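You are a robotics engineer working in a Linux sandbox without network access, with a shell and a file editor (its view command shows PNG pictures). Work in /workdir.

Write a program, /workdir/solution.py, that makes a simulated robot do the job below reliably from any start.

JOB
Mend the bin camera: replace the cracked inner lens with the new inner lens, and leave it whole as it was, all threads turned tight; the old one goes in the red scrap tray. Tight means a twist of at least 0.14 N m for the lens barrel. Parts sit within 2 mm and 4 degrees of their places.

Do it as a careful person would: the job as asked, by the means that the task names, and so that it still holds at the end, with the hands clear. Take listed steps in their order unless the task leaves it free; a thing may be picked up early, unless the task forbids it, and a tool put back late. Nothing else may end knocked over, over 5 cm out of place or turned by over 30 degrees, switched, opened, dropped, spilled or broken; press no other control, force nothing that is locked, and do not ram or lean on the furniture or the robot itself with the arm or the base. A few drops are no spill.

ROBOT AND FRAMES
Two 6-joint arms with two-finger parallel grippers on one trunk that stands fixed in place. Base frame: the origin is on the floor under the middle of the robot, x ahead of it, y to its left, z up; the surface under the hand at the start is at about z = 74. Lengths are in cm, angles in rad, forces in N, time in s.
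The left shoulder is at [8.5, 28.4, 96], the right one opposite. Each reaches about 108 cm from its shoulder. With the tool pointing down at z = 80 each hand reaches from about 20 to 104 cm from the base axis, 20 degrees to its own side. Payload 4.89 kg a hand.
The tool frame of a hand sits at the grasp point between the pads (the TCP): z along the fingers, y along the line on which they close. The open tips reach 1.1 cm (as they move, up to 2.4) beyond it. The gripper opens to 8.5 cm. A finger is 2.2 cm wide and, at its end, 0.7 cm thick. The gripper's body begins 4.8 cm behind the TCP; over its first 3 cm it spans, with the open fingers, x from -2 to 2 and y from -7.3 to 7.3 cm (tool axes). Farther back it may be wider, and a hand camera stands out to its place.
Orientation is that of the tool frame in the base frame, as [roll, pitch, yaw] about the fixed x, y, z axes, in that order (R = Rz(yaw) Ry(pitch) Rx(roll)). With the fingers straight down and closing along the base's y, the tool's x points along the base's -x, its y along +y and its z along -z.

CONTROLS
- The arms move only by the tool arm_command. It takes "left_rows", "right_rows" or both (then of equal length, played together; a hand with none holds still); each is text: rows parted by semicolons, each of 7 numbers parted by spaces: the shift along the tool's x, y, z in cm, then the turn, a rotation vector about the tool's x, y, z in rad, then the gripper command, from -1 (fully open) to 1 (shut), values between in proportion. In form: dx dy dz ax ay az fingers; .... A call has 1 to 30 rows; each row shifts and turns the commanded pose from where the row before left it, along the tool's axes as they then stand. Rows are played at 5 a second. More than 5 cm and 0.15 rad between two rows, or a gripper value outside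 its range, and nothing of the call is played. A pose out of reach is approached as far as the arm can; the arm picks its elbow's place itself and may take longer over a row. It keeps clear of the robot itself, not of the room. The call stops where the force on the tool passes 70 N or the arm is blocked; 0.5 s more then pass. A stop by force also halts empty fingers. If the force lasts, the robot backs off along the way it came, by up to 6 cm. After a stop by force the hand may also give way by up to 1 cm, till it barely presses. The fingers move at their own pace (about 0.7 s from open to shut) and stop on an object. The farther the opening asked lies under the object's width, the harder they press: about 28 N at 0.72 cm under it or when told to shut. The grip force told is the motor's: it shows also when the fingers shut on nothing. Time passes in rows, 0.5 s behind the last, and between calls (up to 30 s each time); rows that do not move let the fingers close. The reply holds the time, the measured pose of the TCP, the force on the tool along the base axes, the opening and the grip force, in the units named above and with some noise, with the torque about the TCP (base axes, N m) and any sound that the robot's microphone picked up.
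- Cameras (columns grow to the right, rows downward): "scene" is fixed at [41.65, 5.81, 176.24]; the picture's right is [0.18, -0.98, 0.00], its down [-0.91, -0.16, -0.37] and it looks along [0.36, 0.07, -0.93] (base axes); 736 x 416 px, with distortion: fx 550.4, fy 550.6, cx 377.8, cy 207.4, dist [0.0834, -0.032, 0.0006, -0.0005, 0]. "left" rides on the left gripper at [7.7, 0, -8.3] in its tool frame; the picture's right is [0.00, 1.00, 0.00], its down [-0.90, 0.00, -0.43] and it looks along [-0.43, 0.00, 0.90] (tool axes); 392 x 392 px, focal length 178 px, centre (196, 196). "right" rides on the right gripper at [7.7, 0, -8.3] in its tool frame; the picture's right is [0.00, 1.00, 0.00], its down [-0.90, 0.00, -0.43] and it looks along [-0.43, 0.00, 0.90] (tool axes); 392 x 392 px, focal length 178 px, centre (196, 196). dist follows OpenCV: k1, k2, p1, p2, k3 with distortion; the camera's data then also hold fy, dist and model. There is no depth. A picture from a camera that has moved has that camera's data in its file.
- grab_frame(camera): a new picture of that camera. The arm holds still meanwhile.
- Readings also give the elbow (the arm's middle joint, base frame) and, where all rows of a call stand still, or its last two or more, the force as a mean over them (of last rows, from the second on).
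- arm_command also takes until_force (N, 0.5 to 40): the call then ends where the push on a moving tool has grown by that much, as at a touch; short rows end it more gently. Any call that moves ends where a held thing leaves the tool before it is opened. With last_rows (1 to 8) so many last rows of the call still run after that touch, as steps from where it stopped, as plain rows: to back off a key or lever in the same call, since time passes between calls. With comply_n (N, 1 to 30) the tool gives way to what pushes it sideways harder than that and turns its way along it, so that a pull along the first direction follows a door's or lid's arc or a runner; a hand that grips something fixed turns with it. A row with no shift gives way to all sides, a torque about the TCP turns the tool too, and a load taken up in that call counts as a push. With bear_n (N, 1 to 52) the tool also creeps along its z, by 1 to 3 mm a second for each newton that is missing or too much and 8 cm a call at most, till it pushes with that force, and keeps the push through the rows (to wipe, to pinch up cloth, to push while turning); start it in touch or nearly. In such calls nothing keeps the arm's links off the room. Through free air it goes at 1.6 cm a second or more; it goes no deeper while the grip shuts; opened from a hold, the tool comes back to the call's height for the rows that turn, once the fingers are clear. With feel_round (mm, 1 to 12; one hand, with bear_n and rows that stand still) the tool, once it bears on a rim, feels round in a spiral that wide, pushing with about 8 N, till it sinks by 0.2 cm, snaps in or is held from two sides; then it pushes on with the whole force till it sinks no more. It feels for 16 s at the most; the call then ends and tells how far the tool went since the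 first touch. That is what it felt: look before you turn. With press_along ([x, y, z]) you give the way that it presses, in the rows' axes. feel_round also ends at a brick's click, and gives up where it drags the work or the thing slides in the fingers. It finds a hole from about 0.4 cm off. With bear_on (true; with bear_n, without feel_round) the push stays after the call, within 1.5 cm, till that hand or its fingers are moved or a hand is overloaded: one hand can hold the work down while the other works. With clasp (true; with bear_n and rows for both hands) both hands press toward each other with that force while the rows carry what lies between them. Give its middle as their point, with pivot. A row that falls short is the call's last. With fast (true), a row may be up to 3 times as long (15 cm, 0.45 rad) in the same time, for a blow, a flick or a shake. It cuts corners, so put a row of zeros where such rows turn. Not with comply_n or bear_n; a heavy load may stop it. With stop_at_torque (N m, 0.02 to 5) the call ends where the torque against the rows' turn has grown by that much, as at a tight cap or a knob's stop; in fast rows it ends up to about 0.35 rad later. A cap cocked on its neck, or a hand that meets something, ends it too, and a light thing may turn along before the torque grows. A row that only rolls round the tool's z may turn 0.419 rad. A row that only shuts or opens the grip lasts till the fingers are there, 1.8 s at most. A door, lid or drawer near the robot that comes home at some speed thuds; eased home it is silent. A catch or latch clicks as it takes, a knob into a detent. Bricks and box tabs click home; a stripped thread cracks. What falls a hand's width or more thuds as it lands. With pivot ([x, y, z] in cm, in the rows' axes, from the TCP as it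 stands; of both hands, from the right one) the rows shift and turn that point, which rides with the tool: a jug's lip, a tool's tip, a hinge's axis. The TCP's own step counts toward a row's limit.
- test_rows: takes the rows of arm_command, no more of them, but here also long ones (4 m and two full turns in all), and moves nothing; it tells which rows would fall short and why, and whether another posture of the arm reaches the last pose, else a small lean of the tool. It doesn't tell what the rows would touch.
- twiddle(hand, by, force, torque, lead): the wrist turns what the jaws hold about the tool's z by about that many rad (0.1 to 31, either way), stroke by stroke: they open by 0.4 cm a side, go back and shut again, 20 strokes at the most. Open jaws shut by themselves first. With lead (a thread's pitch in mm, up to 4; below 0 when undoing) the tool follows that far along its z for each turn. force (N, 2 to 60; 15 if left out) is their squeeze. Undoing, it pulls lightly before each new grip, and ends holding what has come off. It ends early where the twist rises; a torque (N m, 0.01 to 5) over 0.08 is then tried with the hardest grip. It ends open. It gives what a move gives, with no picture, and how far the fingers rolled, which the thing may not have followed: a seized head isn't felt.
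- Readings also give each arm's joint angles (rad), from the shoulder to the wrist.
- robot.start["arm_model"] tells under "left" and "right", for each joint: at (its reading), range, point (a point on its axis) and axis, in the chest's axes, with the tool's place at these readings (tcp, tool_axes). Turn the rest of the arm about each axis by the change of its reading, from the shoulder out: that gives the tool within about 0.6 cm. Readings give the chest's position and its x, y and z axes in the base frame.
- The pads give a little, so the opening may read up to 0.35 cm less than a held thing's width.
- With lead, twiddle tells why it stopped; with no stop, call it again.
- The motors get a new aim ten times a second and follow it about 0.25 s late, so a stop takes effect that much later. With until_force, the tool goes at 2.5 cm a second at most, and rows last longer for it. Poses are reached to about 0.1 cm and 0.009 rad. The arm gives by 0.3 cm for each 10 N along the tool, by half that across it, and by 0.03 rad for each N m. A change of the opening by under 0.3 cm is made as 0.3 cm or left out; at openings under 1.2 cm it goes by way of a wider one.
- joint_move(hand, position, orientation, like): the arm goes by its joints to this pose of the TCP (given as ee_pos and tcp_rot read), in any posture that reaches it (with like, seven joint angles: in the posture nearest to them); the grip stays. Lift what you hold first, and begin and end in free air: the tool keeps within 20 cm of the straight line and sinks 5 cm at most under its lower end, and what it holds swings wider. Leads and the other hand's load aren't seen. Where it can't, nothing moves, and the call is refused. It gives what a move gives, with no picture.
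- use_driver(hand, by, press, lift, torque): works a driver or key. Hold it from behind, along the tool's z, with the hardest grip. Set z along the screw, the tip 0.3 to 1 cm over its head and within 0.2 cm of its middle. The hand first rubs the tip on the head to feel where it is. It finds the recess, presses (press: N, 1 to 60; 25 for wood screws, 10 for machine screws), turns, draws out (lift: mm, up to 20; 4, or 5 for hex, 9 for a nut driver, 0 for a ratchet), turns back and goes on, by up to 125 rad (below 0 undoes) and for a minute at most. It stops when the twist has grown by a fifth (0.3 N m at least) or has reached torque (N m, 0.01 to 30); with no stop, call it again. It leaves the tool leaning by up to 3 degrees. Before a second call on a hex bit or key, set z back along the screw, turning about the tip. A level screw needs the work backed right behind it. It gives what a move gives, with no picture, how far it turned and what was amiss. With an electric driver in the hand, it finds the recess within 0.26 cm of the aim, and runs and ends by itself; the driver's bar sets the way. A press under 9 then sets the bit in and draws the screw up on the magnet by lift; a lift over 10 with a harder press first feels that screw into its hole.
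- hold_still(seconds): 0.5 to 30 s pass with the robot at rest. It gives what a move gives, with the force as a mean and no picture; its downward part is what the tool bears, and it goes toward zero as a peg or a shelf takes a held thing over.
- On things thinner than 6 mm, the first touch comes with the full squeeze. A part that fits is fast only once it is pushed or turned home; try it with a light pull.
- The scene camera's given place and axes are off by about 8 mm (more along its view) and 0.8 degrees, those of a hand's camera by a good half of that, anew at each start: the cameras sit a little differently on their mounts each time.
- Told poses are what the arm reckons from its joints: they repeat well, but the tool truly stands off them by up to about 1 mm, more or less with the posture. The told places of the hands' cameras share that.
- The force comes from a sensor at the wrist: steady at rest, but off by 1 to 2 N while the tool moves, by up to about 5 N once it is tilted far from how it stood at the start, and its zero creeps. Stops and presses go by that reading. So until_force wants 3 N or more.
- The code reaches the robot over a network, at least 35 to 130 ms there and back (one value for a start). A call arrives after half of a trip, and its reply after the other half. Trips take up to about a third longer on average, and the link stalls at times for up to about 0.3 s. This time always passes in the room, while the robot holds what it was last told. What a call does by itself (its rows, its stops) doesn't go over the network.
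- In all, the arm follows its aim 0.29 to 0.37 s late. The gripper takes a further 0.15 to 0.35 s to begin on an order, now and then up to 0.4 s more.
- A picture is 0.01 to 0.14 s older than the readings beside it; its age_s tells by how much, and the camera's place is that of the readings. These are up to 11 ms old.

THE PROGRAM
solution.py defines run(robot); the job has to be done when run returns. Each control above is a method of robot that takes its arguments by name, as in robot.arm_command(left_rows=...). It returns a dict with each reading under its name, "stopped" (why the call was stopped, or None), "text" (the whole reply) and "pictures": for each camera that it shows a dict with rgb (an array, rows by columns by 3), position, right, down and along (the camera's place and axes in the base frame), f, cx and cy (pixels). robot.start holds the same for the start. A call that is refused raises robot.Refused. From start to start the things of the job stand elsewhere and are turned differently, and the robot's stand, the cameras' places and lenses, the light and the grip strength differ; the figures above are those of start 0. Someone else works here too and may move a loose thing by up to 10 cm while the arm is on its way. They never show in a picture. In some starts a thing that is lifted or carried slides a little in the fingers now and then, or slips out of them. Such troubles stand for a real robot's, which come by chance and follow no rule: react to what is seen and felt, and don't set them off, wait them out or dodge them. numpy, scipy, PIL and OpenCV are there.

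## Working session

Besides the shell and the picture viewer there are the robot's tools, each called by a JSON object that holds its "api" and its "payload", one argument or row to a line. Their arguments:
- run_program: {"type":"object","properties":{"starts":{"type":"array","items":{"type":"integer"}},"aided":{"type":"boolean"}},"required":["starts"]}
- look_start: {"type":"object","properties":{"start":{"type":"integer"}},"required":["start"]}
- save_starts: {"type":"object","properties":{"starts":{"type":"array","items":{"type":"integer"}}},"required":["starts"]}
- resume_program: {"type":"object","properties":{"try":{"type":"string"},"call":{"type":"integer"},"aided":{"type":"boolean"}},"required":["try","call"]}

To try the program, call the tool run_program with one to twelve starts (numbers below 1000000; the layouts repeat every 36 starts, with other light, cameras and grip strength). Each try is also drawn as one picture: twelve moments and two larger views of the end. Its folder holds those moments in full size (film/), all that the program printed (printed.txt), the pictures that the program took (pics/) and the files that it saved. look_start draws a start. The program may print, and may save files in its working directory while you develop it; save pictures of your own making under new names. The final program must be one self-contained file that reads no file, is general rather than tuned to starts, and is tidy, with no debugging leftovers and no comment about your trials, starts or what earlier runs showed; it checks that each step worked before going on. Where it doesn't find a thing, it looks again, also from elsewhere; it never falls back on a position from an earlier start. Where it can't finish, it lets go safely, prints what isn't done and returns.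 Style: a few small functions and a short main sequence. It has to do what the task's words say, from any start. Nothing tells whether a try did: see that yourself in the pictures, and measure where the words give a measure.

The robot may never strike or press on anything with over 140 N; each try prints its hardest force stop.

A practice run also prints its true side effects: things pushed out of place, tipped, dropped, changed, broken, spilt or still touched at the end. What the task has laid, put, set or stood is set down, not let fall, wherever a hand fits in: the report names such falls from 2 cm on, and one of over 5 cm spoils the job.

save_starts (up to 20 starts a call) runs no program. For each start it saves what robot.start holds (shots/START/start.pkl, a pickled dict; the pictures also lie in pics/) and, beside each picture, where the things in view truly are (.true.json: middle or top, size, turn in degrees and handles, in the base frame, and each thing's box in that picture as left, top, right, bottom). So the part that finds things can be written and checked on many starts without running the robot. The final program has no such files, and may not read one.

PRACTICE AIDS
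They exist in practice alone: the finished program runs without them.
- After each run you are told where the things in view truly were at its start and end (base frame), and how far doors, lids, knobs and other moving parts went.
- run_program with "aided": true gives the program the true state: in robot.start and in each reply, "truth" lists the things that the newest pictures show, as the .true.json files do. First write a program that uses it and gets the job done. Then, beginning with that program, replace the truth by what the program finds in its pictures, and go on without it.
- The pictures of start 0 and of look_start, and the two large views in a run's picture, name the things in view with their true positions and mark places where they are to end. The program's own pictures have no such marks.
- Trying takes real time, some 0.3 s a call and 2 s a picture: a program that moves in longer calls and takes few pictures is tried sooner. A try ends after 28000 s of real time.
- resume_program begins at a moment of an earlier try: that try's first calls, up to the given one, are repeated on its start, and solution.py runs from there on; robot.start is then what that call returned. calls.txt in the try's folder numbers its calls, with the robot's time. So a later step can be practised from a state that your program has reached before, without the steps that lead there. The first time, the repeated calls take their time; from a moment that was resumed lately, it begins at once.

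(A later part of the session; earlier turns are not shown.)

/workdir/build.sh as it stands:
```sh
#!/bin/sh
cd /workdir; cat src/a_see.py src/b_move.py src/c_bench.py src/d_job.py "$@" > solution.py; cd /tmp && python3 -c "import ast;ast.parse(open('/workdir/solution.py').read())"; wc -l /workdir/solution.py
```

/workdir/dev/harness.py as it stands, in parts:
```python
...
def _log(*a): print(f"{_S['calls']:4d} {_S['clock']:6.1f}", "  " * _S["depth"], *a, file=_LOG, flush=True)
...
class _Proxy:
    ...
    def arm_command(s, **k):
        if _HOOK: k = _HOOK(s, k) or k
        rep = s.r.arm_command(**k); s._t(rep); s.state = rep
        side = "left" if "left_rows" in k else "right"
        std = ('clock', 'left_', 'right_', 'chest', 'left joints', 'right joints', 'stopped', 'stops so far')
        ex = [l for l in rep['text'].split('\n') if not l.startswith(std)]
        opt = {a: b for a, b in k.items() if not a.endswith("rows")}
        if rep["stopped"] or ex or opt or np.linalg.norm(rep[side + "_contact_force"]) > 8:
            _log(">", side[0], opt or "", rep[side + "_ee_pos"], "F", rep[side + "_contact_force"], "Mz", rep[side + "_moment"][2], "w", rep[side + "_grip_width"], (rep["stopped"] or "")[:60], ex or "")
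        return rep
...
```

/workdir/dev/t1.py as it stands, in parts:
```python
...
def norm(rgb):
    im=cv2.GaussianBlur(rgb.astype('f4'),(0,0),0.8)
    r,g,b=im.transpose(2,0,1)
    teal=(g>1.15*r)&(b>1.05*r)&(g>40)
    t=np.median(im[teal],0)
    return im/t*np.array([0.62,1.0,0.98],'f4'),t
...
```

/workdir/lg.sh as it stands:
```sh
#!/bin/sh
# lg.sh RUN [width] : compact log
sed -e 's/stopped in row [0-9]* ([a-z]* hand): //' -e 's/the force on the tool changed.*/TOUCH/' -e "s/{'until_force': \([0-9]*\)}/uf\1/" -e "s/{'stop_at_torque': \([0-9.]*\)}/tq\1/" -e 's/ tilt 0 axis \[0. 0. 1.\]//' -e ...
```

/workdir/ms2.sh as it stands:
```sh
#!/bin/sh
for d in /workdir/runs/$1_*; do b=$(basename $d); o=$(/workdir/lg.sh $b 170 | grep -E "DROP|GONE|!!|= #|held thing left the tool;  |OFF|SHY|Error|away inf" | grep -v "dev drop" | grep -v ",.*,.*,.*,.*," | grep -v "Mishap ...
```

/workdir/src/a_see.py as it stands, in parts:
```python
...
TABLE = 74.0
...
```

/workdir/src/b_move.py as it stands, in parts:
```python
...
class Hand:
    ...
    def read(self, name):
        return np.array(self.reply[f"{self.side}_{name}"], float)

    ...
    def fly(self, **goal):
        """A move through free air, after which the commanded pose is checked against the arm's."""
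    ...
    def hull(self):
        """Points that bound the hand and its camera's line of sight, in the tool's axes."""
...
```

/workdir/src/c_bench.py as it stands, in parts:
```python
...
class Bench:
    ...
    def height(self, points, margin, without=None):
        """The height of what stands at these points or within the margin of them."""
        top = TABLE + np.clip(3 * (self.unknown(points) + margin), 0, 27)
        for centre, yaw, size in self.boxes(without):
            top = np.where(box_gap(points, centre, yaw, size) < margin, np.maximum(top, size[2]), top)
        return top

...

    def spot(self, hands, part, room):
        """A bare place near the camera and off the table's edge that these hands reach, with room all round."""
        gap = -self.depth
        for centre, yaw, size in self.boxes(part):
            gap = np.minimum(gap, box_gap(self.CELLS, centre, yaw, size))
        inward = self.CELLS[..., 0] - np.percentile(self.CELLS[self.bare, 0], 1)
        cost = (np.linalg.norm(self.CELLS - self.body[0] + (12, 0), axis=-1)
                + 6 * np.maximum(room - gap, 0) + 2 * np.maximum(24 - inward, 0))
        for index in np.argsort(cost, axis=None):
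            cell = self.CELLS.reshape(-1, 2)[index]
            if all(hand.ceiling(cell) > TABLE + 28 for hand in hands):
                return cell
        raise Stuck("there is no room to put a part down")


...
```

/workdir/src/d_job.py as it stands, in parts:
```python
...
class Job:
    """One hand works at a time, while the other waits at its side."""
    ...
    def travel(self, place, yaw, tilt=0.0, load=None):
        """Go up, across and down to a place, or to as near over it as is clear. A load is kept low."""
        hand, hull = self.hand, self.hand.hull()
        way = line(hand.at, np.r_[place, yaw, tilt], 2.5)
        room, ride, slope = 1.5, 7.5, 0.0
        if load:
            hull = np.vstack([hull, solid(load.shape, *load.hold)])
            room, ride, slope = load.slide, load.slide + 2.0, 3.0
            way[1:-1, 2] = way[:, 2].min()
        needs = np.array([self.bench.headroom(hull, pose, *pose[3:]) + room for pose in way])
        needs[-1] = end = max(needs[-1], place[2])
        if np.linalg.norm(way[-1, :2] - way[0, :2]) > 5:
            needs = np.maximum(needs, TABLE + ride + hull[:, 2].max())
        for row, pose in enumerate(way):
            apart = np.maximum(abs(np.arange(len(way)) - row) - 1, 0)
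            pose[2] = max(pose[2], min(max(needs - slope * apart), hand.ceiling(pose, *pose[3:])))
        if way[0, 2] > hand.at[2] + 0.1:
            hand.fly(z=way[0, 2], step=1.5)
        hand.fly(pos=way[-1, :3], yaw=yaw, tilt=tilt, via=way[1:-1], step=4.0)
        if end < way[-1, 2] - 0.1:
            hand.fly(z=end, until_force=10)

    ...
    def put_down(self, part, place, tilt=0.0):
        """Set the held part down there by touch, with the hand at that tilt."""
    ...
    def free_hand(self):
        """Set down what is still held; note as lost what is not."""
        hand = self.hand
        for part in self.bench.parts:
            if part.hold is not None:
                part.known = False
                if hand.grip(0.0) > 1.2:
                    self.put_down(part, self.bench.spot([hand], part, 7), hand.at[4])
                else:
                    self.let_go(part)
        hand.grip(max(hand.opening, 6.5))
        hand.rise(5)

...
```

```bash
cd /workdir && ./lg.sh 034_start1114 150 | sed -n '/ 19[0-9] /,/ 23[0-9] /p' | head -20; cat > dev/stale.py <<'E'

# ======== dev: make the noted place of the barrel stale, as if it had been moved ========
_ST = dict(done=0)
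_ap = Job.approach
def _ap2(self, part, wanted):
    rng = np.random.default_rng(int(self.robot.start["pictures"]["scene"]["rgb"].sum()))
    who = [self.rings[1], self.rings[0], self.old][int(rng.integers(3))]
    if part is who and not _ST["done"]:
        _ST["done"] = 1
        for _ in range(200):
            a = rng.uniform(0, 2 * np.pi); c = self.barrel.centre + rng.uniform(6, 10) * np.array([np.cos(a), np.sin(a), 0])
            if self.bench.height(c[None, :2], 3.0, self.barrel)[0] == TABLE: break
        _log("STALE barrel", self.barrel.centre, "->", c); self.barrel.centre = c
    return _ap(self, part, wanted)
Job.approach = _ap2
E
./build.sh dev/harness.py dev/stale.py; sed -i 's/DROP|GONE|/DROP|GONE|STALE|/' ms2.sh
```

```text
 191 370.4 > r uf5 [59.97, -31.96, 76.88] F [-0.1, -0.1, 0.1] Mz 0.01 w 6.44 
 192 370.4 see#41 new lens away 0.02 miss 0.08 err [-0.08 0.03 -0.03] true [60. -32. 74.9]
 193 371.7 close_on r new lens
 195 373.5 see#42 new lens away 0.07 miss 0.10 err [-0.01 0.02 -0.03] true [60. -32. 74.9] tilt 1 axis [0. 0. 1.]
 195 373.5 lower_on r new lens [77.49 -5. 80.2 ] 0.48
 198 378.9 see#43 new lens away 0.01 miss 0.14 err [-0.03 0.02 -0.04] true [77.5 -5. 82.6] tilt 1 axis [0. 0. 1.]
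 198 378.9 hold [-0.09 0.02 2.04]
 201 385.4 > r uf4 [77.39, -5.08, 82.23] F [0.0, 0.1, 0.6] Mz 0.01 w 3.55 the force on the tool change 
 203 387.0 see#44 new lens away 0.08 miss 0.09 err [-0.09 -0.01 0. ] true [77.5 -5. 80.2]
 203 387.0 seat r iris ring
 203 387.0 approach r iris ring right
 204 388.7 grasp [69.99 12.99 76.92] yaw-b 0.20 tilt 0.00
 207 395.2 > r uf10 [70.0, 12.98, 80.9] F [0.0, 0.0, 0.4] Mz 0.02 w 6.44 
 208 395.2 see#45 iris ring away inf miss 1.61 err [-8.21 -1.81 -0.03] true [78.2 14.8 74.9] UNKNOWN
 208 395.2 study r iris ring
 229 451.2 = #52 miss 0.06 err [-0.04 -0.02 -0.03] true [78.3 14.8 74.9] 
 230 454.9 grasp [78.26 14.78 76.92] yaw-b 0.00 tilt 0.00
1253 /workdir/solution.py
```

{"api": "run_program", "payload": {
  "starts": [1115,1116,1117,1118,1119,1120],
  "aided": true
}}

```text
start 1115: the program ran to its end; ended at 642 s after 327 calls; force stops 0; side effects: none; picture: runs/035_start1115/film.png
truly, at the start (base frame, cm): inner lens middle [65.9, 19.6, 74.9], turned -52.0 degrees; light filter middle [82.5, 0.0, 84.1], turned -90.0 degrees; lens barrel middle [82.5, 0.0, 82.0], turned -90.0 degrees; red scrap tray top [85.5, -35.0, 74.4], turned 90.0 degrees
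truly, at the end (base frame, cm): light filter middle [82.5, 0.0, 84.1], turned -124.0 degrees; lens barrel middle [82.5, 0.0, 82.0], turned 128.0 degrees; cracked inner lens middle [85.6, -35.0, 75.3], turned -114.0 degrees; red scrap tray top [85.5, -35.0, 74.4], turned 90.0 degrees
The new lens is fitted, the barrel is tight and the cracked lens is in the tray.

start 1116: the program ran to its end; ended at 927 s after 475 calls; force stops 0; side effects: none; picture: runs/035_start1116/film.png
truly, at the start (base frame, cm): inner lens middle [76.2, 42.9, 74.9], turned 66.0 degrees; light filter middle [77.5, 15.0, 84.1], turned -90.0 degrees; lens barrel middle [77.5, 15.0, 82.0], turned -90.0 degrees; red scrap tray top [80.5, -20.0, 74.4], turned 90.0 degrees; scrap tray middle [80.5, -20.0, 75.5], turned -90.0 degrees
truly, at the end (base frame, cm): light filter middle [77.5, 15.0, 84.1], turned -96.0 degrees; lens barrel middle [77.5, 15.0, 82.0], turned 131.0 degrees; cracked inner lens middle [80.5, -20.0, 75.3], turned -166.0 degrees; red scrap tray top [80.5, -20.0, 74.4], turned 90.0 degrees
The new lens is fitted, the barrel is tight and the cracked lens is in the tray.

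start 1117: the program ran to its end; ended at 475 s after 198 calls; force stops 0; side effects: cm barrel on the floor; picture: runs/035_start1117/film.png
truly, at the start (base frame, cm): inner lens middle [83.9, 16.3, 74.9], turned 56.0 degrees; light filter middle [72.5, 10.0, 84.1], turned -90.0 degrees; lens barrel middle [72.5, 10.0, 82.0], turned -90.0 degrees; red scrap tray top [75.5, -25.0, 74.4], turned 90.0 degrees; scrap tray middle [75.5, -25.0, 75.5], turned -90.0 degrees
truly, at the end (base frame, cm): lens barrel middle [-7.6, -41.0, 2.3], turned 111.0 degrees; red scrap tray top [75.5, -25.0, 74.4], turned 90.0 degrees
Stopped: the lens barrel is nowhere to be seen. Not done: taking off the barrel; taking off the rings; scrapping the cracked lens; fitting the new lens, the rings and the barrel.

start 1118: the program ran to its end; ended at 1021 s after 492 calls; force stops 0; side effects: none; picture: runs/035_start1118/film.png
truly, at the start (base frame, cm): inner lens middle [95.7, 33.8, 74.9], turned 104.0 degrees; light filter middle [82.5, 15.0, 84.1], turned -90.0 degrees; lens barrel middle [82.5, 15.0, 82.0], turned -90.0 degrees; red scrap tray top [85.5, -20.0, 74.4], turned 90.0 degrees; scrap tray middle [85.5, -20.0, 75.5], turned -90.0 degrees
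truly, at the end (base frame, cm): light filter middle [82.4, 15.0, 84.1], turned -118.0 degrees; lens barrel middle [82.5, 15.0, 82.0], turned 122.0 degrees; cracked inner lens middle [85.6, -20.1, 75.3], turned -172.0 degrees; red scrap tray top [85.5, -20.0, 74.4], turned 90.0 degrees
The new lens is fitted, the barrel is tight and the cracked lens is in the tray.

start 1119: the program ran to its end; ended at 624 s after 330 calls; force stops 0; side effects: none; picture: runs/035_start1119/film.png
truly, at the start (base frame, cm): inner lens middle [61.3, 18.3, 74.9], turned 69.0 degrees; light filter middle [72.5, 10.0, 84.1], turned -90.0 degrees; lens barrel middle [72.5, 10.0, 82.0], turned -90.0 degrees; red scrap tray top [75.5, -25.0, 74.4], turned 90.0 degrees; scrap tray middle [75.5, -25.0, 75.5], turned -90.0 degrees
truly, at the end (base frame, cm): light filter middle [72.5, 10.0, 84.1], turned -79.0 degrees; lens barrel middle [72.5, 10.0, 82.0], turned 121.0 degrees; cracked inner lens middle [75.7, -25.0, 75.3], turned -115.0 degrees; red scrap tray top [75.5, -25.0, 74.4], turned 90.0 degrees
The new lens is fitted, the barrel is tight and the cracked lens is in the tray.

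start 1120: the program ran to its end; ended at 761 s after 400 calls; force stops 1, the hardest at 85 N; side effects: none; picture: runs/035_start1120/film.png
truly, at the start (base frame, cm): inner lens middle [72.2, 18.7, 74.9], turned -22.0 degrees; light filter middle [77.5, 0.0, 84.1], turned -90.0 degrees; lens barrel middle [77.5, 0.0, 82.0], turned -90.0 degrees; red scrap tray top [80.5, -35.0, 74.4], turned 90.0 degrees; scrap tray middle [80.5, -35.0, 75.5], turned -90.0 degrees
truly, at the end (base frame, cm): light filter middle [77.5, 0.0, 84.1], turned -90.0 degrees; lens barrel middle [77.5, 0.0, 82.0], turned 105.0 degrees; cracked inner lens middle [80.6, -35.0, 75.3], turned -115.0 degrees; red scrap tray top [80.5, -35.0, 74.4], turned 90.0 degrees
The new lens is fitted, the barrel is tight and the cracked lens is in the tray.
```

```bash
cd /workdir && ./ms2.sh 035 24; ./lg.sh 035_start1117 170 | sed -n 18,45p
```

```text
== 035_start1115
 110 220.2 STALE barrel [70.92 0.01 77.35] -> [74. 5.87 77.35]
 114 227.4 GONE lens barrel  true [71. 0. 77.4]
 138 275.3 = #29 miss 0.56  true [71. 0. 77.4] 
== 035_start1116
  94 195.6 STALE barrel [64.97 14.97 77.35] -> [56.19 17.47 77.35]
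 110 219.2 see#20 outer lens away inf miss 0.22  true [66.1 15. 74.9] UNKNOWN
 141 277.9 = #29 miss 0.49  true [66.1 15. 74.9] 
 248 469.6 > l  [64.92, 5.93, 80.73] SLIP  
 271 517.5 = #64 miss 0.26  true [64.7 6.2 74.9] 
 300 572.4 GONE lens barrel  true [62. 15.1 77.4]
 324 621.7 = #80 miss 0.52  true [61.9 15.3 77.4] tilt 0 axis [-0.01 0.01 1. ] 
 330 633.7 see#82 outer lens away inf miss 0.61 (unseen)
 359 694.3 = #89 miss 0.09  true [60. -4. 74.9] 
 416 794.2 = #106 miss 0.56  true [61.9 15.3 77.4] 
== 035_start1117
  59 127.4 see#7 lens barrel away inf miss 2.09  true [72.4 10. 88.5] tilt 1 axis [0. 0. 1.] UNKNOWN
  59 127.4 !! Mishap the lens barrel has slid too far in the fingers
 193 463.0 !! Stuck the lens barrel is nowhere to be seen
== 035_start1118
 129 239.7 STALE barrel [70.9 15.03 77.35] -> [63.27 16.99 77.35]
 145 261.4 GONE lens barrel  true [68.2 15.4 77.4]
 145 261.4 see#28 cracked lens away inf miss 1.75 (unseen)
 167 307.6 = #35 miss 0.11  true [72. 14.1 75.4] tilt 30 axis [0.64 -0.16 0.75] 
 197 391.2 = #42 miss 1.21  true [68.2 15.4 77.4] tilt 0 axis [-0.1 0.03 0.99] 
 216 434.1 = #49 miss 0.29  true [72. 14.1 75.4] tilt 30 axis [-0.75 0.29 -0.6 ] 
 254 536.5 = #56 miss 0.43  true [65.9 -12.3 75.8] tilt 90 axis [-0.08 1. -0.01] 
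 291 636.7 = #63 miss 0.12  true [66. -11.2 74.9] 
 433 888.9 = #103 miss 0.59  true [68.1 15.3 77.4] 
== 035_start1119
  94 191.6 STALE barrel [60.14 8.95 77.35] -> [55.1 1.96 77.35]
  98 198.7 GONE lens barrel  true [60.1 9. 77.4]
 122 246.7 = #25 miss 0.42  true [60.1 9. 77.4] 
== 035_start1120
 110 210.7 STALE barrel [65.92 -0.01 77.35] -> [60.23 -3.72 77.35]
 122 228.7 !! Mishap the left arm is not where it was sent
 124 231.0 !! Mishap the force on the tool passed its limit at 85 N (the readings are from after the stop); the commanded pose is now the measured one
 150 283.7 = #30 miss 0.33  true [68.4 1.5 74.9] 
 217 408.2 GONE lens barrel  true [63.3 1.4 77.4]
 217 408.2 see#49 iris ring away inf miss 1.04  true [68.4 1.5 74.9] UNKNOWN
 237 451.5 = #56 miss 0.34  true [68.4 1.5 74.9] 
 265 505.0 = #65 miss 0.55  true [63.3 1.4 77.4] tilt 0 axis [0.01 0. 1. ] 
 340 630.8 = #87 miss 0.59  true [63.3 1.4 77.4] 
  57 124.8 > l uf5 [72.48, 9.99, 84.9] F [-0.3, -0.7, -0.9] Mz -0.02 w 4.52 
  59 127.4 see#7 lens barrel away inf miss 2.09 err [0.08 0.03 1.93] true [72.4 10. 88.5] tilt 1 axis [0. 0. 1.] UNKNOWN
  59 127.4 !! Mishap the lens barrel has slid too far in the fingers
  59 127.4 free_hand l
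  60 128.6 put_down l lens barrel [61. 10.] 0.0
  62 133.6 > l  [61.01, 9.92, 85.0] F [0.2, 0.6, -0.1] Mz 0.0 w 3.43 the held thing left the tool; 
  62 133.6 !! Mishap the held thing left the tool; the commanded pose is now the measured one
  62 133.6 free_hand l
  64 136.4 > l  [61.01, 9.93, 84.99] F [0.2, 0.3, -0.2] Mz 0.0 w 6.63 ['heard: thud, thud']
  66 138.8 take_stock l
  66 138.8 study l lens barrel
 193 463.0 !! Stuck the lens barrel is nowhere to be seen
 193 463.0 withdraw l
 193 463.0 free_hand l
 198 475.2 END real 234 {'red scrap tray': ([75.5, -25.0, 74.4], None)}
```

```bash
cd /workdir && ./lg.sh 035_start1120 170 | sed -n '/STALE/,/= #30/p'; echo; ./lg.sh 035_start1116 170 | sed -n '/STALE/,/= #29/p'; echo;  ./lg.sh 035_start1118 170 | sed -n '/STALE/,/= #35/p'
```

```text
 110 210.7 STALE barrel [65.92 -0.01 77.35] -> [60.23 -3.72 77.35]
 110 210.7 approach l iris ring left
 111 212.3 grasp [77.53 0.03 83.55] yaw-b 0.00 tilt 0.00
 114 217.5 see#21 iris ring away 0.05 miss 0.13 err [0.07 0. 0. ] true [77.5 0. 81.5]
 116 220.9 > l uf5 [77.62, 0.0, 83.54] F [-0.4, -0.5, 1.3] Mz 0.02 w 6.4 
 117 220.9 see#22 iris ring away 0.01 miss 0.06 err [0.07 0.02 0. ] true [77.5 0. 81.5]
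 118 222.1 close_on l iris ring
 120 223.8 see#23 iris ring away 0.09 miss 0.25 err [0.09 0.06 0. ] true [77.4 0. 81.5]
 120 223.8 put_down l iris ring [67. 2.]
 122 228.7 > l  [67.47, 1.62, 83.0] F [7.9, -6.2, 29.4] Mz 0.13 w 3.6 
 122 228.7 !! Mishap the left arm is not where it was sent
 122 228.7 free_hand l
 123 229.7 > l  [67.46, 1.62, 82.98] F [8.1, -6.0, 29.9] Mz 0.09 w 3.6 
 123 229.7 put_down l iris ring [67. 2.] -0.01
 124 231.0 > l  [67.63, 1.64, 82.89] F [0.7, -0.7, 5.5] Mz 0.04 w 3.92 the force on the tool passed i 
 124 231.0 !! Mishap the force on the tool passed its limit at 85 N (the readings are from after the stop); the commanded pose is now the measured one
 124 231.0 free_hand l
 128 237.7 take_stock l
 128 237.7 study l iris ring
 142 267.8 > l uf10 [68.5, 1.55, 82.14] F [-0.1, -0.7, 0.8] Mz 0.02 w 8.47 
 149 283.7 > l uf10 [68.48, 1.85, 80.66] F [-0.3, -0.7, 1.1] Mz 0.04 w 8.47 
 150 283.7 = #30 miss 0.33 err [0.09 0.05 -0.03] true [68.4 1.5 74.9] 

  94 195.6 STALE barrel [64.97 14.97 77.35] -> [56.19 17.47 77.35]
  94 195.6 approach l outer lens left
  95 196.7 grasp [77.49 15.01 84.85] yaw-b 0.00 tilt 0.00
  98 202.3 see#17 outer lens away 0.05 miss 0.06 err [-0.04 0.05 0. ] true [77.5 15. 82.8]
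 100 206.0 > l uf5 [77.47, 15.1, 84.85] F [0.4, 0.1, -0.4] Mz 0.01 w 6.37 
 101 206.0 see#18 outer lens away 0.04 miss 0.13 err [-0.04 0.09 0. ] true [77.5 15. 82.8]
 102 207.2 close_on l outer lens
 104 209.1 see#19 outer lens away 0.02 miss 0.22 err [-0.02 0.1 0. ] true [77.5 15. 82.8]
 104 209.1 put_down l outer lens [66. 15.]
 107 214.4 > l uf10 [66.01, 14.98, 78.78] F [-0.3, 0.9, -0.7] Mz 0.0 w 3.57 
 108 217.6 > l uf3 [66.01, 14.99, 76.9] F [-0.2, 0.4, 0.9] Mz 0.01 w 3.57 TOUCH
 110 219.2 see#20 outer lens away inf miss 0.22 err [-0.09 -0.02 -0.03] true [66.1 15. 74.9] UNKNOWN
 111 220.6 set_aside l iris ring
 111 220.6 approach l iris ring left
 112 222.0 grasp [77.49 15.01 83.55] yaw-b 0.00 tilt 0.00
 115 226.1 see#21 iris ring away 0.05 miss 0.11 err [0.03 -0.03 0. ] true [77.5 15. 81.5]
 117 229.8 > l uf5 [77.56, 14.95, 83.54] F [-0.2, 1.0, -0.4] Mz 0.0 w 6.37 
 118 229.8 see#22 iris ring away 0.07 miss 0.06 err [-0.01 0.03 0. ] true [77.5 15. 81.5]
 119 231.1 study l outer lens
 133 261.2 > l uf10 [65.99, 14.93, 80.62] F [-0.3, 0.6, 0.0] Mz 0.01 w 8.5 
 140 277.9 > l uf10 [65.91, 15.29, 80.78] F [0.0, 0.9, -0.3] Mz 0.01 w 8.5 
 141 277.9 = #29 miss 0.49 err [-0.09 -0.05 -0.03] true [66.1 15. 74.9] 

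 129 239.7 STALE barrel [70.9 15.03 77.35] -> [63.27 16.99 77.35]
 129 239.7 approach l cracked lens right
 130 241.3 grasp [82.49 14.93 82.25] yaw-b 0.00 tilt 0.00
 133 245.7 see#25 cracked lens away 0.05 miss 0.19 err [-0.06 -0.08 0. ] true [82.5 15. 80.2]
 135 249.2 > l uf5 [82.44, 14.93, 82.24] F [0.1, -0.5, 0.7] Mz 0.0 w 6.45 
 136 249.2 see#26 cracked lens away 0.05 miss 0.17 err [-0.11 -0.07 0. ] true [82.5 15. 80.2]
 137 250.3 close_on l cracked lens
 139 252.2 see#27 cracked lens away 0.03 miss 0.19 err [-0.09 -0.09 0. ] true [82.5 15. 80.2]
 139 252.2 put_down l cracked lens [72. 14.] 0.0
 142 257.2 > l uf10 [71.91, 14.09, 78.76] F [0.4, -0.7, -0.3] Mz 0.0 w 3.6 
 143 259.9 > l uf3 [71.97, 14.03, 77.37] F [-0.5, -0.3, 0.9] Mz -0.01 w 3.6 TOUCH
 145 261.4 GONE lens barrel err [-4.93 1.59 -0.05] true [68.2 15.4 77.4]
 145 261.4 see#28 cracked lens away inf miss 1.75 (unseen)
 146 262.8 approach l cracked lens right
 146 262.8 study l cracked lens
 160 292.9 > l uf10 [71.9, 14.02, 81.15] F [-0.1, -0.3, 0.4] Mz 0.01 w 8.53 
 167 307.6 = #35 miss 0.11 err [-0.09 -0.15 0.16] true [72. 14.1 75.4] tilt 30 axis [0.64 -0.16 0.75] 
```

```bash
cd /workdir && cat > dev/slips.py <<'E'
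import glob,re,sys
import numpy as np
rows=[];n=0
for d in sorted(glob.glob('runs/*_start*')):
    b=int(d[5:8])
    if b<19: continue
    try: L=open(d+'/log.txt').read().split('\n')
    except: continue
    n+=1; part=None; forced=False
    for i,l in enumerate(L):
        m=re.search(r'(close_on|put_down|lower_on) . ([a-z]+ [a-z]+)',l)
        if m: part=m.group(2); ctx=m.group(1)
        if re.search(r'unscrew',l): part='lens barrel'; ctx='unscrew'
        if 'DROP' in l: forced=i
        if ('held thing left the tool' in l and ' > ' in l and not(forced and i-forced<3)) or 'slid too far' in l or 'slipped out' in l:
            nxt=next((x for x in L[i:] if '= #' in x or 'Stuck' in x),'')
            print(d[5:],part,ctx,re.sub(r'\s+',' ',l)[:60],'=>',re.sub(r'\s+',' ',re.sub(r'err \[[^]]*\]','',nxt))[10:75])
        m=re.search(r'hold \[\s*(\S+)\s+(\S+)\s+(\S+)\s*\]',l)
        if m and abs(float(m.group(3))-2.05)>0.25 and abs(float(m.group(3))-1.7)>0.05: print(d[5:],part,ctx,'SLID',float(m.group(3))-2.05)
print(n)
E
python3 dev/slips.py > /tmp/slips.txt; grep -c . /tmp/slips.txt; tail -1 /tmp/slips.txt; grep barrel /tmp/slips.txt | cut -c1-190
```

```text
128
182
020_start17 lens barrel put_down  57 132.9 > l [61.2, 9.94, 92.42] F [0.5, -0.4, 1.0] Mz 0.01 => = #13 miss 0.42 true [56.3 8.6 76.3] tilt 90 axis [-0.99 -0.13 0.
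020_start22 lens barrel lower_on  252 445.5 > l [76.99, 5.0, 92.4] F [-0.3, -1.1, 0.1] Mz 0.0 =>  = #64 miss 0.32 true [61.3 2.1 76.3] tilt 90 axis [-0.11 -0.99 0
020_start22 lens barrel lower_on  348 655.8 > l [65.4, 3.76, 92.37] F [-0.7, -1.1, 0.4] Mz 0. =>  = #90 miss 0.68 true [59.1 2.4 77.4] tilt 0 axis [0. 0. 1.] 
021_start28 lens barrel lower_on  434 815.3 > r [79.01, -4.97, 92.14] F [-0.3, 0.7, 1.0] Mz 0 =>  = #113 miss 0.38 true [ 79.6 -12. 76.3] tilt 90 axis [ 0.1 -0.99
021_start34 lens barrel put_down  56 127.8 > r [67.03, -5.03, 92.44] F [-0.2, -0.2, -0.2] Mz  => = #13 miss 0.43 true [60.8 -2.5 76.3] tilt 90 axis [-0.93 -0.36 0
022_start31 lens barrel put_down  566 1148.5 > l [69.43, 11.86, 81.84] F [0.5, -0.5, -1.1] Mz => 8 = #154 miss 0.31 true [69.3 10.4 76.3] tilt 90 axis [ 0.71 0.71
023_start1011 lens barrel unscrew  55 119.1 > l [72.46, 9.99, 92.48] F [-0.2, 0.3, 0.0] Mz -0. =>  = #13 miss 0.19 true [72.5 10. 84.1] tilt 0 axis [0. 0. 1.] [-0.
023_start1011 lens barrel lower_on  322 548.4 > l [66.35, 9.42, 92.38] F [0.2, 0.1, -0.1] Mz -0 =>  = #75 miss 0.36 true [58.9 5.3 76.3] tilt 90 axis [-0.84 -0.54 -
023_start1011 lens barrel put_down  378 666.4 > l [57.44, 4.29, 83.69] F [0.6, -0.2, -0.7] Mz - =>  = #91 miss 0.36 true [59.1 5.2 76.3] tilt 90 axis [-0.84 -0.54 0
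023_start1013 lens barrel unscrew  55 122.2 !! Mishap the lens barrel has slid too far in the  => = #13 miss 0.58 true [61. 15. 77.4] tilt 0 axis [0. 0. 1.] 
023_start1015 lens barrel put_down  56 122.5 > r [68.82, -4.98, 92.45] F [0.1, -0.3, -0.4] Mz - => = #13 miss 0.57 true [59.3 -9.1 77.4] tilt 180 axis [-0. -0. -1.]
025_start1039 lens barrel lower_on  406 779.0 > l [76.3, 9.99, 90.8] F [1.2, -0.2, -0.6] Mz -0. =>  = #105 miss 0.27 true [78.1 18. 76.3] tilt 90 axis [ 0.25 0.97 -
025_start1040 lens barrel lower_on  251 457.4 !! Mishap the lens barrel has slid too far in the =>  = #64 miss 0.49 true [61.4 15.3 77.4] tilt 0 axis [0. 0. 1.] 
025_start1040 lens barrel put_down  253 462.8 > l [60.95, 15.03, 93.98] F [-0.2, 0.6, 0.5] Mz 0 =>  = #64 miss 0.49 true [61.4 15.3 77.4] tilt 0 axis [0. 0. 1.] 
026_start1038 lens barrel unscrew  55 123.2 !! Mishap the lens barrel has slid too far in the  => = #13 miss 0.72 true [75.1 15.1 77.4] tilt 0 axis [0. 0. 1.] 
026_start1048 lens barrel unscrew  55 119.6 !! Mishap the lens barrel has slid too far in the  => = #13 miss 0.67 true [65.1 -0.1 77.4] tilt 0 axis [0. 0. 1.] 
026_start1049 lens barrel lower_on  288 541.4 > l [66.34, 14.98, 93.2] F [-0.4, 0.2, -1.0] Mz 0 =>  = #73 miss 0.42 true [64.5 15. 77.4] tilt 0 axis [0. 0. 1.] 
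027_start1058 lens barrel lower_on  267 464.3 > l [71.03, 10.04, 84.95] F [0.0, -0.3, 0.2] Mz - =>  = #67 miss 0.32 true [66.6 9.9 76.3] tilt 90 axis [-0.99 -0.14 0
027_start1058 lens barrel lower_on  362 667.2 > l [68.45, 8.71, 84.93] F [-0.3, -0.8, 0.8] Mz 0 =>  = #93 miss 0.26 true [61.2 9. 76.3] tilt 90 axis [-0.99 0.12 0.0
028_start1067 lens barrel lower_on  259 430.4 > l [60.06, -0.01, 85.05] F [-0.1, 0.7, 0.5] Mz 0 =>  = #67 miss 0.43 true [59.6 -0.3 77.4] tilt 0 axis [0. 0. 1.] 
028_start78 lens barrel unscrew  58 129.6 !! Mishap the lens barrel has slid too far in the  => = #14 miss 0.51 true [70. 10. 77.4] tilt 0 axis [0. 0. 1.] 
028_start99 lens barrel lower_on  252 431.4 !! Mishap the lens barrel has slid too far in the =>  = #66 miss 0.39 true [66. -1.6 77.4] tilt 0 axis [0. 0. 1.] 
030_start1076 lens barrel lower_on  422 807.0 > l [61.0, 14.96, 85.02] F [0.3, -0.1, -0.4] Mz - =>  = #104 miss 0.39 true [63.3 18.7 76.3] tilt 90 axis [0.57 0.82 0
030_start271 lens barrel lower_on  385 744.6 > l [72.16, 5.07, 93.87] F [0.4, -0.5, -0.6] Mz 0 =>  = #101 miss 0.40 true [67.7 1.8 76.3] tilt 90 axis [-0.68 -0.74 
031_start1070 lens barrel put_down  60 133.7 > l [76.05, 4.93, 85.07] F [-0.1, -0.4, -0.8] Mz 0 => = #14 miss 0.35 true [74.9 8.1 76.3] tilt 90 axis [-0.65 0.76 -0.
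031_start1070 lens barrel put_down  352 647.7 > l [67.9, 4.29, 83.35] F [-0.2, -0.4, 0.3] Mz -0 =>  = #91 miss 0.36 true [67.9 4.4 76.3] tilt 90 axis [ 0.2 0.98 -0.
031_start1078 lens barrel lower_on  342 597.6 > r [69.99, -5.05, 88.72] F [-0.1, 0.0, 0.1] Mz 0 =>  = #88 miss 0.64 true [68.5 -4.5 77.4] tilt 0 axis [0. 0. 1.] 
031_start1081 lens barrel unscrew  59 129.3 !! Mishap the lens barrel has slid too far in the  => = #14 miss 0.38 true [61.1 10.1 77.4] tilt 0 axis [-0. 0. 1.] 
031_start1083 lens barrel put_down  61 136.0 > l [62.36, 9.14, 85.08] F [0.3, -0.3, -0.3] Mz -0 => = #14 miss 0.53 true [63.8 10. 77.4] tilt 0 axis [0. 0. 1.] 
031_start1084 lens barrel unscrew  58 129.2 !! Mishap the lens barrel has slid too far in the  => = #14 miss 0.66 true [65.2 0. 77.4] tilt 0 axis [0. 0. 1.] 
032_start1093 lens barrel unscrew SLID 0.38000000000000034
033_start1089 lens barrel lower_on  657 1365.1 > l [76.05, 4.95, 85.07] F [-0.5, 0.7, 0.1] Mz 0 => 8 = #166 miss 0.49 true [76.6 5.4 77.4] tilt 0 axis [0. 0. 1.] 
033_start1100 lens barrel lower_on  336 612.3 > l [60.98, 15.89, 84.98] F [0.0, -0.5, -0.9] Mz  =>  = #89 miss 0.42 true [61.3 15.5 77.4] tilt 0 axis [0. 0. 1.] 
034_start1109 lens barrel lower_on  270 505.4 > l [69.43, 15.05, 85.17] F [0.3, 0.2, 0.3] Mz -0 =>  = #69 miss 0.49 true [67.7 15. 77.4] tilt 0 axis [0. 0. 1.] 
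035_start1117 lens barrel unscrew  59 127.4 !! Mishap the lens barrel has slid too far in the  =>  !! Stuck the lens barrel is nowhere to be seen
035_start1117 lens barrel put_down  62 133.6 > l [61.01, 9.92, 85.0] F [0.2, 0.6, -0.1] Mz 0.0  =>  !! Stuck the lens barrel is nowhere to be seen
```

```bash
cd /workdir && grep -v barrel /tmp/slips.txt | cut -c1-175 | sed -e 's/ F \[[^]]*\]//' | tail -75; grep -l "Stuck" runs/0[23]*/log.txt
```

```text
022_start30 iris ring lower_on SLID 0.56
022_start31 cracked lens put_down  251 537.7 > l [65.92, 10.04, 84.64] Mz - =>  = #68 miss 0.09 true [68.9 12.2 74.9] tilt 0 axis [0. 0. 1.] 
022_start31 light filter lower_on  419 843.2 > l [74.98, 10.05, 83.43] Mz 0 =>  = #114 miss 0.13 true [74.7 9.1 74.9] tilt 0 axis [0. 0. 1.] 
022_start31 light filter lower_on  459 923.3 > l [74.57, 9.02, 83.8] Mz -0 =>  = #126 miss 0.09 true [74.9 8.2 74.9] tilt 0 axis [0. 0. 1.] 
022_start34 outer lens lower_on  340 669.0 > r [63.99, -14.52, 83.65] Mz =>  = #88 miss 0.09 true [ 64. -14.2 74.9] tilt 0 axis [0. 0. 1.] 
022_start34 outer lens lower_on SLID 0.5100000000000002
022_start34 light filter lower_on SLID 0.3200000000000003
023_start1008 iris ring lower_on  212 390.8 > l [66.08, 26.02, 86.6] Mz 0. =>  = #51 miss 0.47 true [66. 15. 77.4] tilt 0 axis [0. 0. 1.] 
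023_start1009 new lens lower_on SLID 0.4500000000000002
023_start1011 new lens lower_on  209 374.1 > l [61.23, 18.26, 85.04] Mz 0 =>  = #45 miss 0.14 true [64.3 18.1 74.9] tilt 0 axis [0. 0. 1.] 
023_start1012 light filter lower_on  234 407.9 > l [60.74, 15.38, 88.57] Mz  =>  = #60 miss 0.16 true [65.4 21.1 74.9] tilt 180 axis [ 0. 0. -1.]
023_start1013 iris ring put_down  147 285.7 > l [63.55, 22.8, 86.02] Mz -0 =>  = #37 miss 0.20 true [67. 20.8 75.3] tilt 24 axis [-0.4 -0.07 0.
023_start1013 cracked lens close_on  203 399.4 > r [72.55, 14.96, 87.96] Mz  =>  = #54 miss 0.14 true [72.2 15. 80.5] tilt 15 axis [0.31 0. 0.95]
023_start1015 new lens lower_on SLID 0.8000000000000003
023_start1016 cracked lens close_on  134 245.8 > r [77.38, 0.02, 87.94] Mz -0 =>  = #38 miss 0.34 true [ 81.1 -20.1 75.8] tilt 90 axis [-0.46 -0.8
023_start1016 cracked lens close_on  154 277.4 > r [78.96, -23.84, 88.07] Mz =>  = #38 miss 0.34 true [ 81.1 -20.1 75.8] tilt 90 axis [-0.46 -0.8
024_start1020 outer lens lower_on  212 364.5 > l [68.09, 22.0, 87.11] Mz 0 =>  = #53 miss 0.18 true [65.2 16.2 74.9] tilt 180 axis [ 0. 0. -1.]
024_start1021 light filter lower_on  229 401.9 > l [61.05, 15.01, 85.91] Mz - =>  = #58 miss 0.09 true [65. 14.2 74.9] tilt 0 axis [0. 0. 1.] 
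024_start1024 cracked lens close_on  166 325.4 > r [71.95, -14.04, 87.89] M =>  = #41 miss 0.10 true [65.4 -9.7 74.9] tilt 0 axis [0. 0. 1.] 
024_start1024 new lens lower_on  230 458.7 > l [86.94, 8.32, 84.48] Mz -0 =>  = #58 miss 0.27 true [79.7 15.9 75.8] tilt 90 axis [-0.25 0.97 0
024_start1024 new lens put_down  288 581.0 > l [89.89, 29.39, 84.96] Mz 0. =>  = #72 miss 0.11 true [85.5 24.2 74.9] tilt 0 axis [0. 0. 1.] 
024_start1024 new lens lower_on  322 648.6 > l [85.52, 24.16, 84.42] Mz - =>  = #82 miss 0.11 true [88.4 32.8 74.9] tilt 180 axis [ 0. 0. -1.]
024_start1025 new lens lower_on  174 334.3 > l [74.8, 26.0, 84.61] Mz -0 =>  = #44 miss 0.40 true [74.4 22.2 75.3] tilt 166 axis [0. 0. 1.] 
024_start1025 iris ring lower_on  826 1387.8 > l [65.89, -8.1, 83.62] Mz => 5 = #198 miss 0.22 true [63.5 -9.9 75.8] tilt 90 axis [-0.82 -0.5
024_start1027 outer lens lower_on  208 382.4 > l [66.0, 14.96, 87.11] Mz 0 =>  = #53 miss 0.20 true [68.5 16.6 74.9] tilt 0 axis [0. 0. 1.] 
025_start1025 light filter put_down  86 182.0 > l [60.01, -0.05, 78.79] Mz 0. =>  = #21 miss 0.07 true [58.8 1.7 74.9] tilt 0 axis [0. 0. 1.] 
025_start1025 cracked lens close_on  176 355.7 > r [74.92, -18.83, 88.07] Mz =>  = #45 miss 0.08 true [78.6 -6.4 74.9] tilt 0 axis [0. 0. 1.] 
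025_start1035 outer lens lower_on SLID 0.27
025_start1037 new lens lower_on SLID 0.40000000000000036
025_start1038 light filter put_down  85 180.7 > l [74.97, 4.96, 88.45] Mz -0 =>  !! Stuck the light filter is nowhere to be seen
025_start1039 light filter put_down  88 182.1 > l {'until_force': 3} [74.99, -0.02, 78.76] tilt 0 axis [0. 0. 1.] [0.10
025_start1039 cracked lens close_on  169 322.6 > r [72.96, 3.85, 88.03] Mz - =>  = #40 miss 0.04 true [74.3 1.8 74.9] tilt 0 axis [ 0.04 -0.05 1.
025_start1039 iris ring lower_on SLID 0.40000000000000036
025_start1041 outer lens put_down  102 204.2 > r [78.98, -11.71, 87.07] Mz =>  = #25 miss 0.38 true [72.4 -9.6 74.9] tilt 180 axis [ 0.2 0.27 -
026_start1038 iris ring lower_on SLID 0.81
026_start1049 cracked lens close_on  151 300.5 > r [74.56, -7.17, 82.31] Mz - =>  = #37 miss 0.07 true [74. -1.3 74.9] tilt 0 axis [0. 0. 1.] 
026_start1051 outer lens put_down  102 207.8 > r [65.08, 5.04, 80.78] Mz - =>  = #25 miss 0.27 true [63.1 -1.4 74.9] tilt 180 axis [ 0.05 -0.09
027_start1059 iris ring lower_on  189 345.2 > l [60.93, -13.93, 80.72] M =>  = #48 miss 0.21 true [ 61.2 -13.7 74.9] tilt 0 axis [0. 0. 1.] 
027_start1059 outer lens lower_on  249 451.0 > l [65.02, -1.64, 82.69] Mz =>  = #65 miss 0.12 true [56.5 -7.4 74.9] tilt 180 axis [ 0. 0. -1.]
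027_start1060 outer lens put_down  102 204.5 > l [74.97, -5.11, 80.75] Mz -0 =>  = #25 miss 0.13 true [75. -4.3 74.9] tilt 0 axis [0. 0. 1.] 
028_start1067 outer lens lower_on SLID 0.3500000000000001
028_start199 outer lens put_down  108 218.4 > l {'until_force': 3} [65.05, -4.94, 78.79] tilt 0 axis [0. 0. 1.] 
028_start199 outer lens put_down  108 218.4 !! Mishap the outer lens slipped out =>  = #26 miss 0.13 true [64.6 -6.3 74.9] tilt 0 axis [0. 0. 1.] 
028_start55 outer lens lower_on SLID 0.3600000000000003
028_start78 new lens lower_on SLID 0.38000000000000034
029_start235 new lens lower_on  231 429.5 > l [71.05, -12.91, 80.77] Mz - =>  = #60 miss 0.16 true [ 71. -14.2 74.9] tilt 0 axis [0. 0. 1.] 
029_start235 outer lens lower_on SLID 0.3200000000000003
030_start1076 cracked lens put_down  157 294.0 > r [69.88, -2.4, 80.83] Mz - =>  = #46 miss 0.15 true [72.6 -2.6 74.9] tilt 180 axis [ 0. 0. -1.]
030_start1076 cracked lens put_down  284 587.8 > r [53.96, -18.56, 79.2] Mz 0 =>  = #67 miss 0.16 true [ 52.4 -14.4 74.9] tilt 0 axis [0. 0. 1.] 
030_start171 new lens put_down  219 410.6 > l [86.94, 4.25, 80.66] Mz 0. =>  = #56 miss 0.15 true [85.5 3.6 74.9] tilt 0 axis [0. 0. 1.] 
030_start171 new lens lower_on  284 530.8 > r [75.45, -21.48, 80.74] Mz  =>  = #72 miss 0.26 true [ 73.1 -20.4 75.8] tilt 90 axis [-0.91 0.41
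030_start271 cracked lens close_on  194 392.0 > r [79.38, -26.91, 86.64] Mz =>  = #50 miss 0.18 true [ 76.2 -21.4 74.9] tilt 0 axis [0.03 0.02 1
031_start1078 outer lens put_down  105 203.4 > r [65.1, 4.95, 80.8] Mz -0.0 =>  = #26 miss 0.21 true [65.2 8.1 74.9] tilt 0 axis [0. 0. 1.] 
031_start1081 outer lens put_down  134 273.4 > l [60.99, 20.88, 80.7] Mz 0 =>  = #34 miss 0.14 true [60.3 18. 74.9] tilt 0 axis [0. 0. 1.] 
031_start1081 cracked lens close_on  252 518.0 > r [72.42, -19.4, 81.87] Mz - =>  = #66 miss 0.19 true [ 79.5 -11.7 74.9] tilt 0 axis [0. 0. 1.] 
031_start1081 new lens lower_on  318 652.0 > l [72.97, 10.37, 84.54] Mz  =>  = #84 miss 0.17 true [90.1 5.9 75.8] tilt 139 axis [-0.66 0.04 0
032_start1084 light filter lower_on SLID 0.4500000000000002
032_start1089 cracked lens put_down  270 542.5 > r [79.01, -26.24, 80.74] Mz =>  = #72 miss 0.11 true [ 78.3 -31.5 74.9] tilt 180 axis [ 0. 0. -1
032_start1091 cracked lens close_on  171 319.9 > r [68.03, 8.98, 82.48] Mz -0 =>  = #43 miss 0.10 true [69. 14.3 74.9] tilt 180 axis [ 0. 0. -1.] 
032_start1091 new lens lower_on  423 884.9 > l [76.47, 11.39, 80.81] Mz - =>  = #106 miss 0.17 true [75.3 11.8 74.9] tilt 0 axis [0. 0. 1.] 
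032_start1091 new lens lower_on  461 954.0 > l [83.48, 7.25, 84.56] Mz - => 8 = #116 miss 0.16 true [76.2 7.8 74.9] tilt 0 axis [0. 0. 1.] 
032_start1091 light filter lower_on SLID 0.5
032_start1097 new lens lower_on  340 746.4 > l [74.63, 26.12, 80.67] Mz 0 =>  = #84 miss 0.11 true [75.9 26.9 74.9] tilt 0 axis [0. 0. 1.] 
033_start1089 cracked lens put_down  140 260.5 > l [69.78, 1.53, 85.41] Mz 0. =>  = #34 miss 0.36 true [73.1 1.6 74.9] tilt 180 axis [-0.13 0.08 0
033_start1089 new lens lower_on  459 994.8 > l [86.6, 13.51, 83.62] Mz 0. => 3 = #115 miss 0.12 true [79.1 18.4 74.9] tilt 180 axis [-0.02 0.0
033_start1100 iris ring lower_on  239 454.7 > l [67.96, -7.99, 80.72] Mz =>  = #62 miss 0.16 true [67.2 -8.8 74.9] tilt 0 axis [0. 0. 1.] 
033_start1102 iris ring lower_on  284 540.6 > l [76.55, -3.87, 83.82] Mz =>  = #75 miss 0.27 true [73.9 -0.5 74.9] tilt 180 axis [ 0. 0. -1.]
033_start1102 outer lens lower_on  469 914.9 > l [75.93, 22.98, 80.75] Mz  =>  = #120 miss 0.13 true [73.3 18.6 74.9] tilt 180 axis [ 0. 0. -1.
033_start1104 outer lens lower_on SLID 0.40000000000000036
033_start1104 light filter lower_on  437 838.5 > r [81.24, 0.13, 85.3] Mz 0.0 =>  = #111 miss 0.16 true [81.8 2.1 75.3] tilt 22 axis [-0.4 0.03 0.
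034_start1107 new lens put_down  176 321.4 > l [86.84, 4.26, 80.65] Mz -0. =>  = #45 miss 0.13 true [87.1 4.4 74.9] tilt 0 axis [0. 0. 1.] 
035_start1116 iris ring lower_on  248 469.6 > l [64.92, 5.93, 80.73] Mz 0 =>  = #64 miss 0.26 true [64.7 6.2 74.9] tilt 0 axis [0. 0. 1.] 
035_start1118 new lens lower_on SLID 0.4200000000000004
035_start1118 new lens lower_on SLID 0.31000000000000005
182
runs/021_start12/log.txt
runs/021_start13/log.txt
runs/021_start14/log.txt
runs/021_start25/log.txt
runs/021_start30/log.txt
runs/021_start31/log.txt
runs/021_start33/log.txt
runs/021_start34/log.txt
runs/022_start12/log.txt
runs/022_start28/log.txt
runs/022_start33/log.txt
runs/022_start35/log.txt
runs/025_start1038/log.txt
runs/030_start1070/log.txt
runs/030_start1074/log.txt
runs/032_start1092/log.txt
runs/032_start1093/log.txt
runs/032_start1094/log.txt
runs/032_start1095/log.txt
runs/035_start1117/log.txt
```

```bash
cd /workdir && python3 - <<'E'
p='src/d_job.py'; s=open(p).read()
s=s.replace('''        if np.linalg.norm(way[-1, :2] - way[0, :2]) > 5:
            needs = np.maximum(needs, TABLE + ride + hull[:, 2].max())
''','''        guard = dict(until_force=12)  # for every move that may go lower than the riding height
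        far = np.linalg.norm(way[-1, :2] - way[0, :2]) > 5
        if far:
            needs = np.maximum(needs, TABLE + ride + hull[:, 2].max())
''')
s=s.replace('''via=way[1:-1], step=4.0)
''','''via=way[1:-1], step=4.0, **({} if far else guard))
''')
s=s.replace("hand.fly(z=end, until_force=10)","hand.fly(z=end, **guard)")
s=s.replace('''self.put_down(part, self.bench.spot([hand], part, 7), hand.at[4])''','''self.put_down(part, self.bench.spot([hand], part, 7, shun=hand.at), hand.at[4])''')
s=s.replace('''"""Set down what is still held; note as lost what is not."""''','''"""Set down what is still held, away from where the trouble was; note as lost what is not."""''')
open(p,'w').write(s)
p='src/c_bench.py'; s=open(p).read()
s=s.replace('''    def spot(self, hands, part, room):''','''    def spot(self, hands, part, room, shun=None):''')
s=s.replace('''        gap = -self.depth
''','''        gap = -self.depth
        if shun is not None:
            gap = np.minimum(gap, np.linalg.norm(self.CELLS - shun[:2], axis=-1) - 2)
''')
open(p,'w').write(s)
p='dev/harness.py'; s=open(p).read()
s=s.replace('''if not a.endswith("rows")}''','''if not a.endswith("rows") and (a, b) != ("until_force", 12)}''')
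open(p,'w').write(s)
E
./build.sh dev/harness.py dev/stale.py
```

```text
1257 /workdir/solution.py
```

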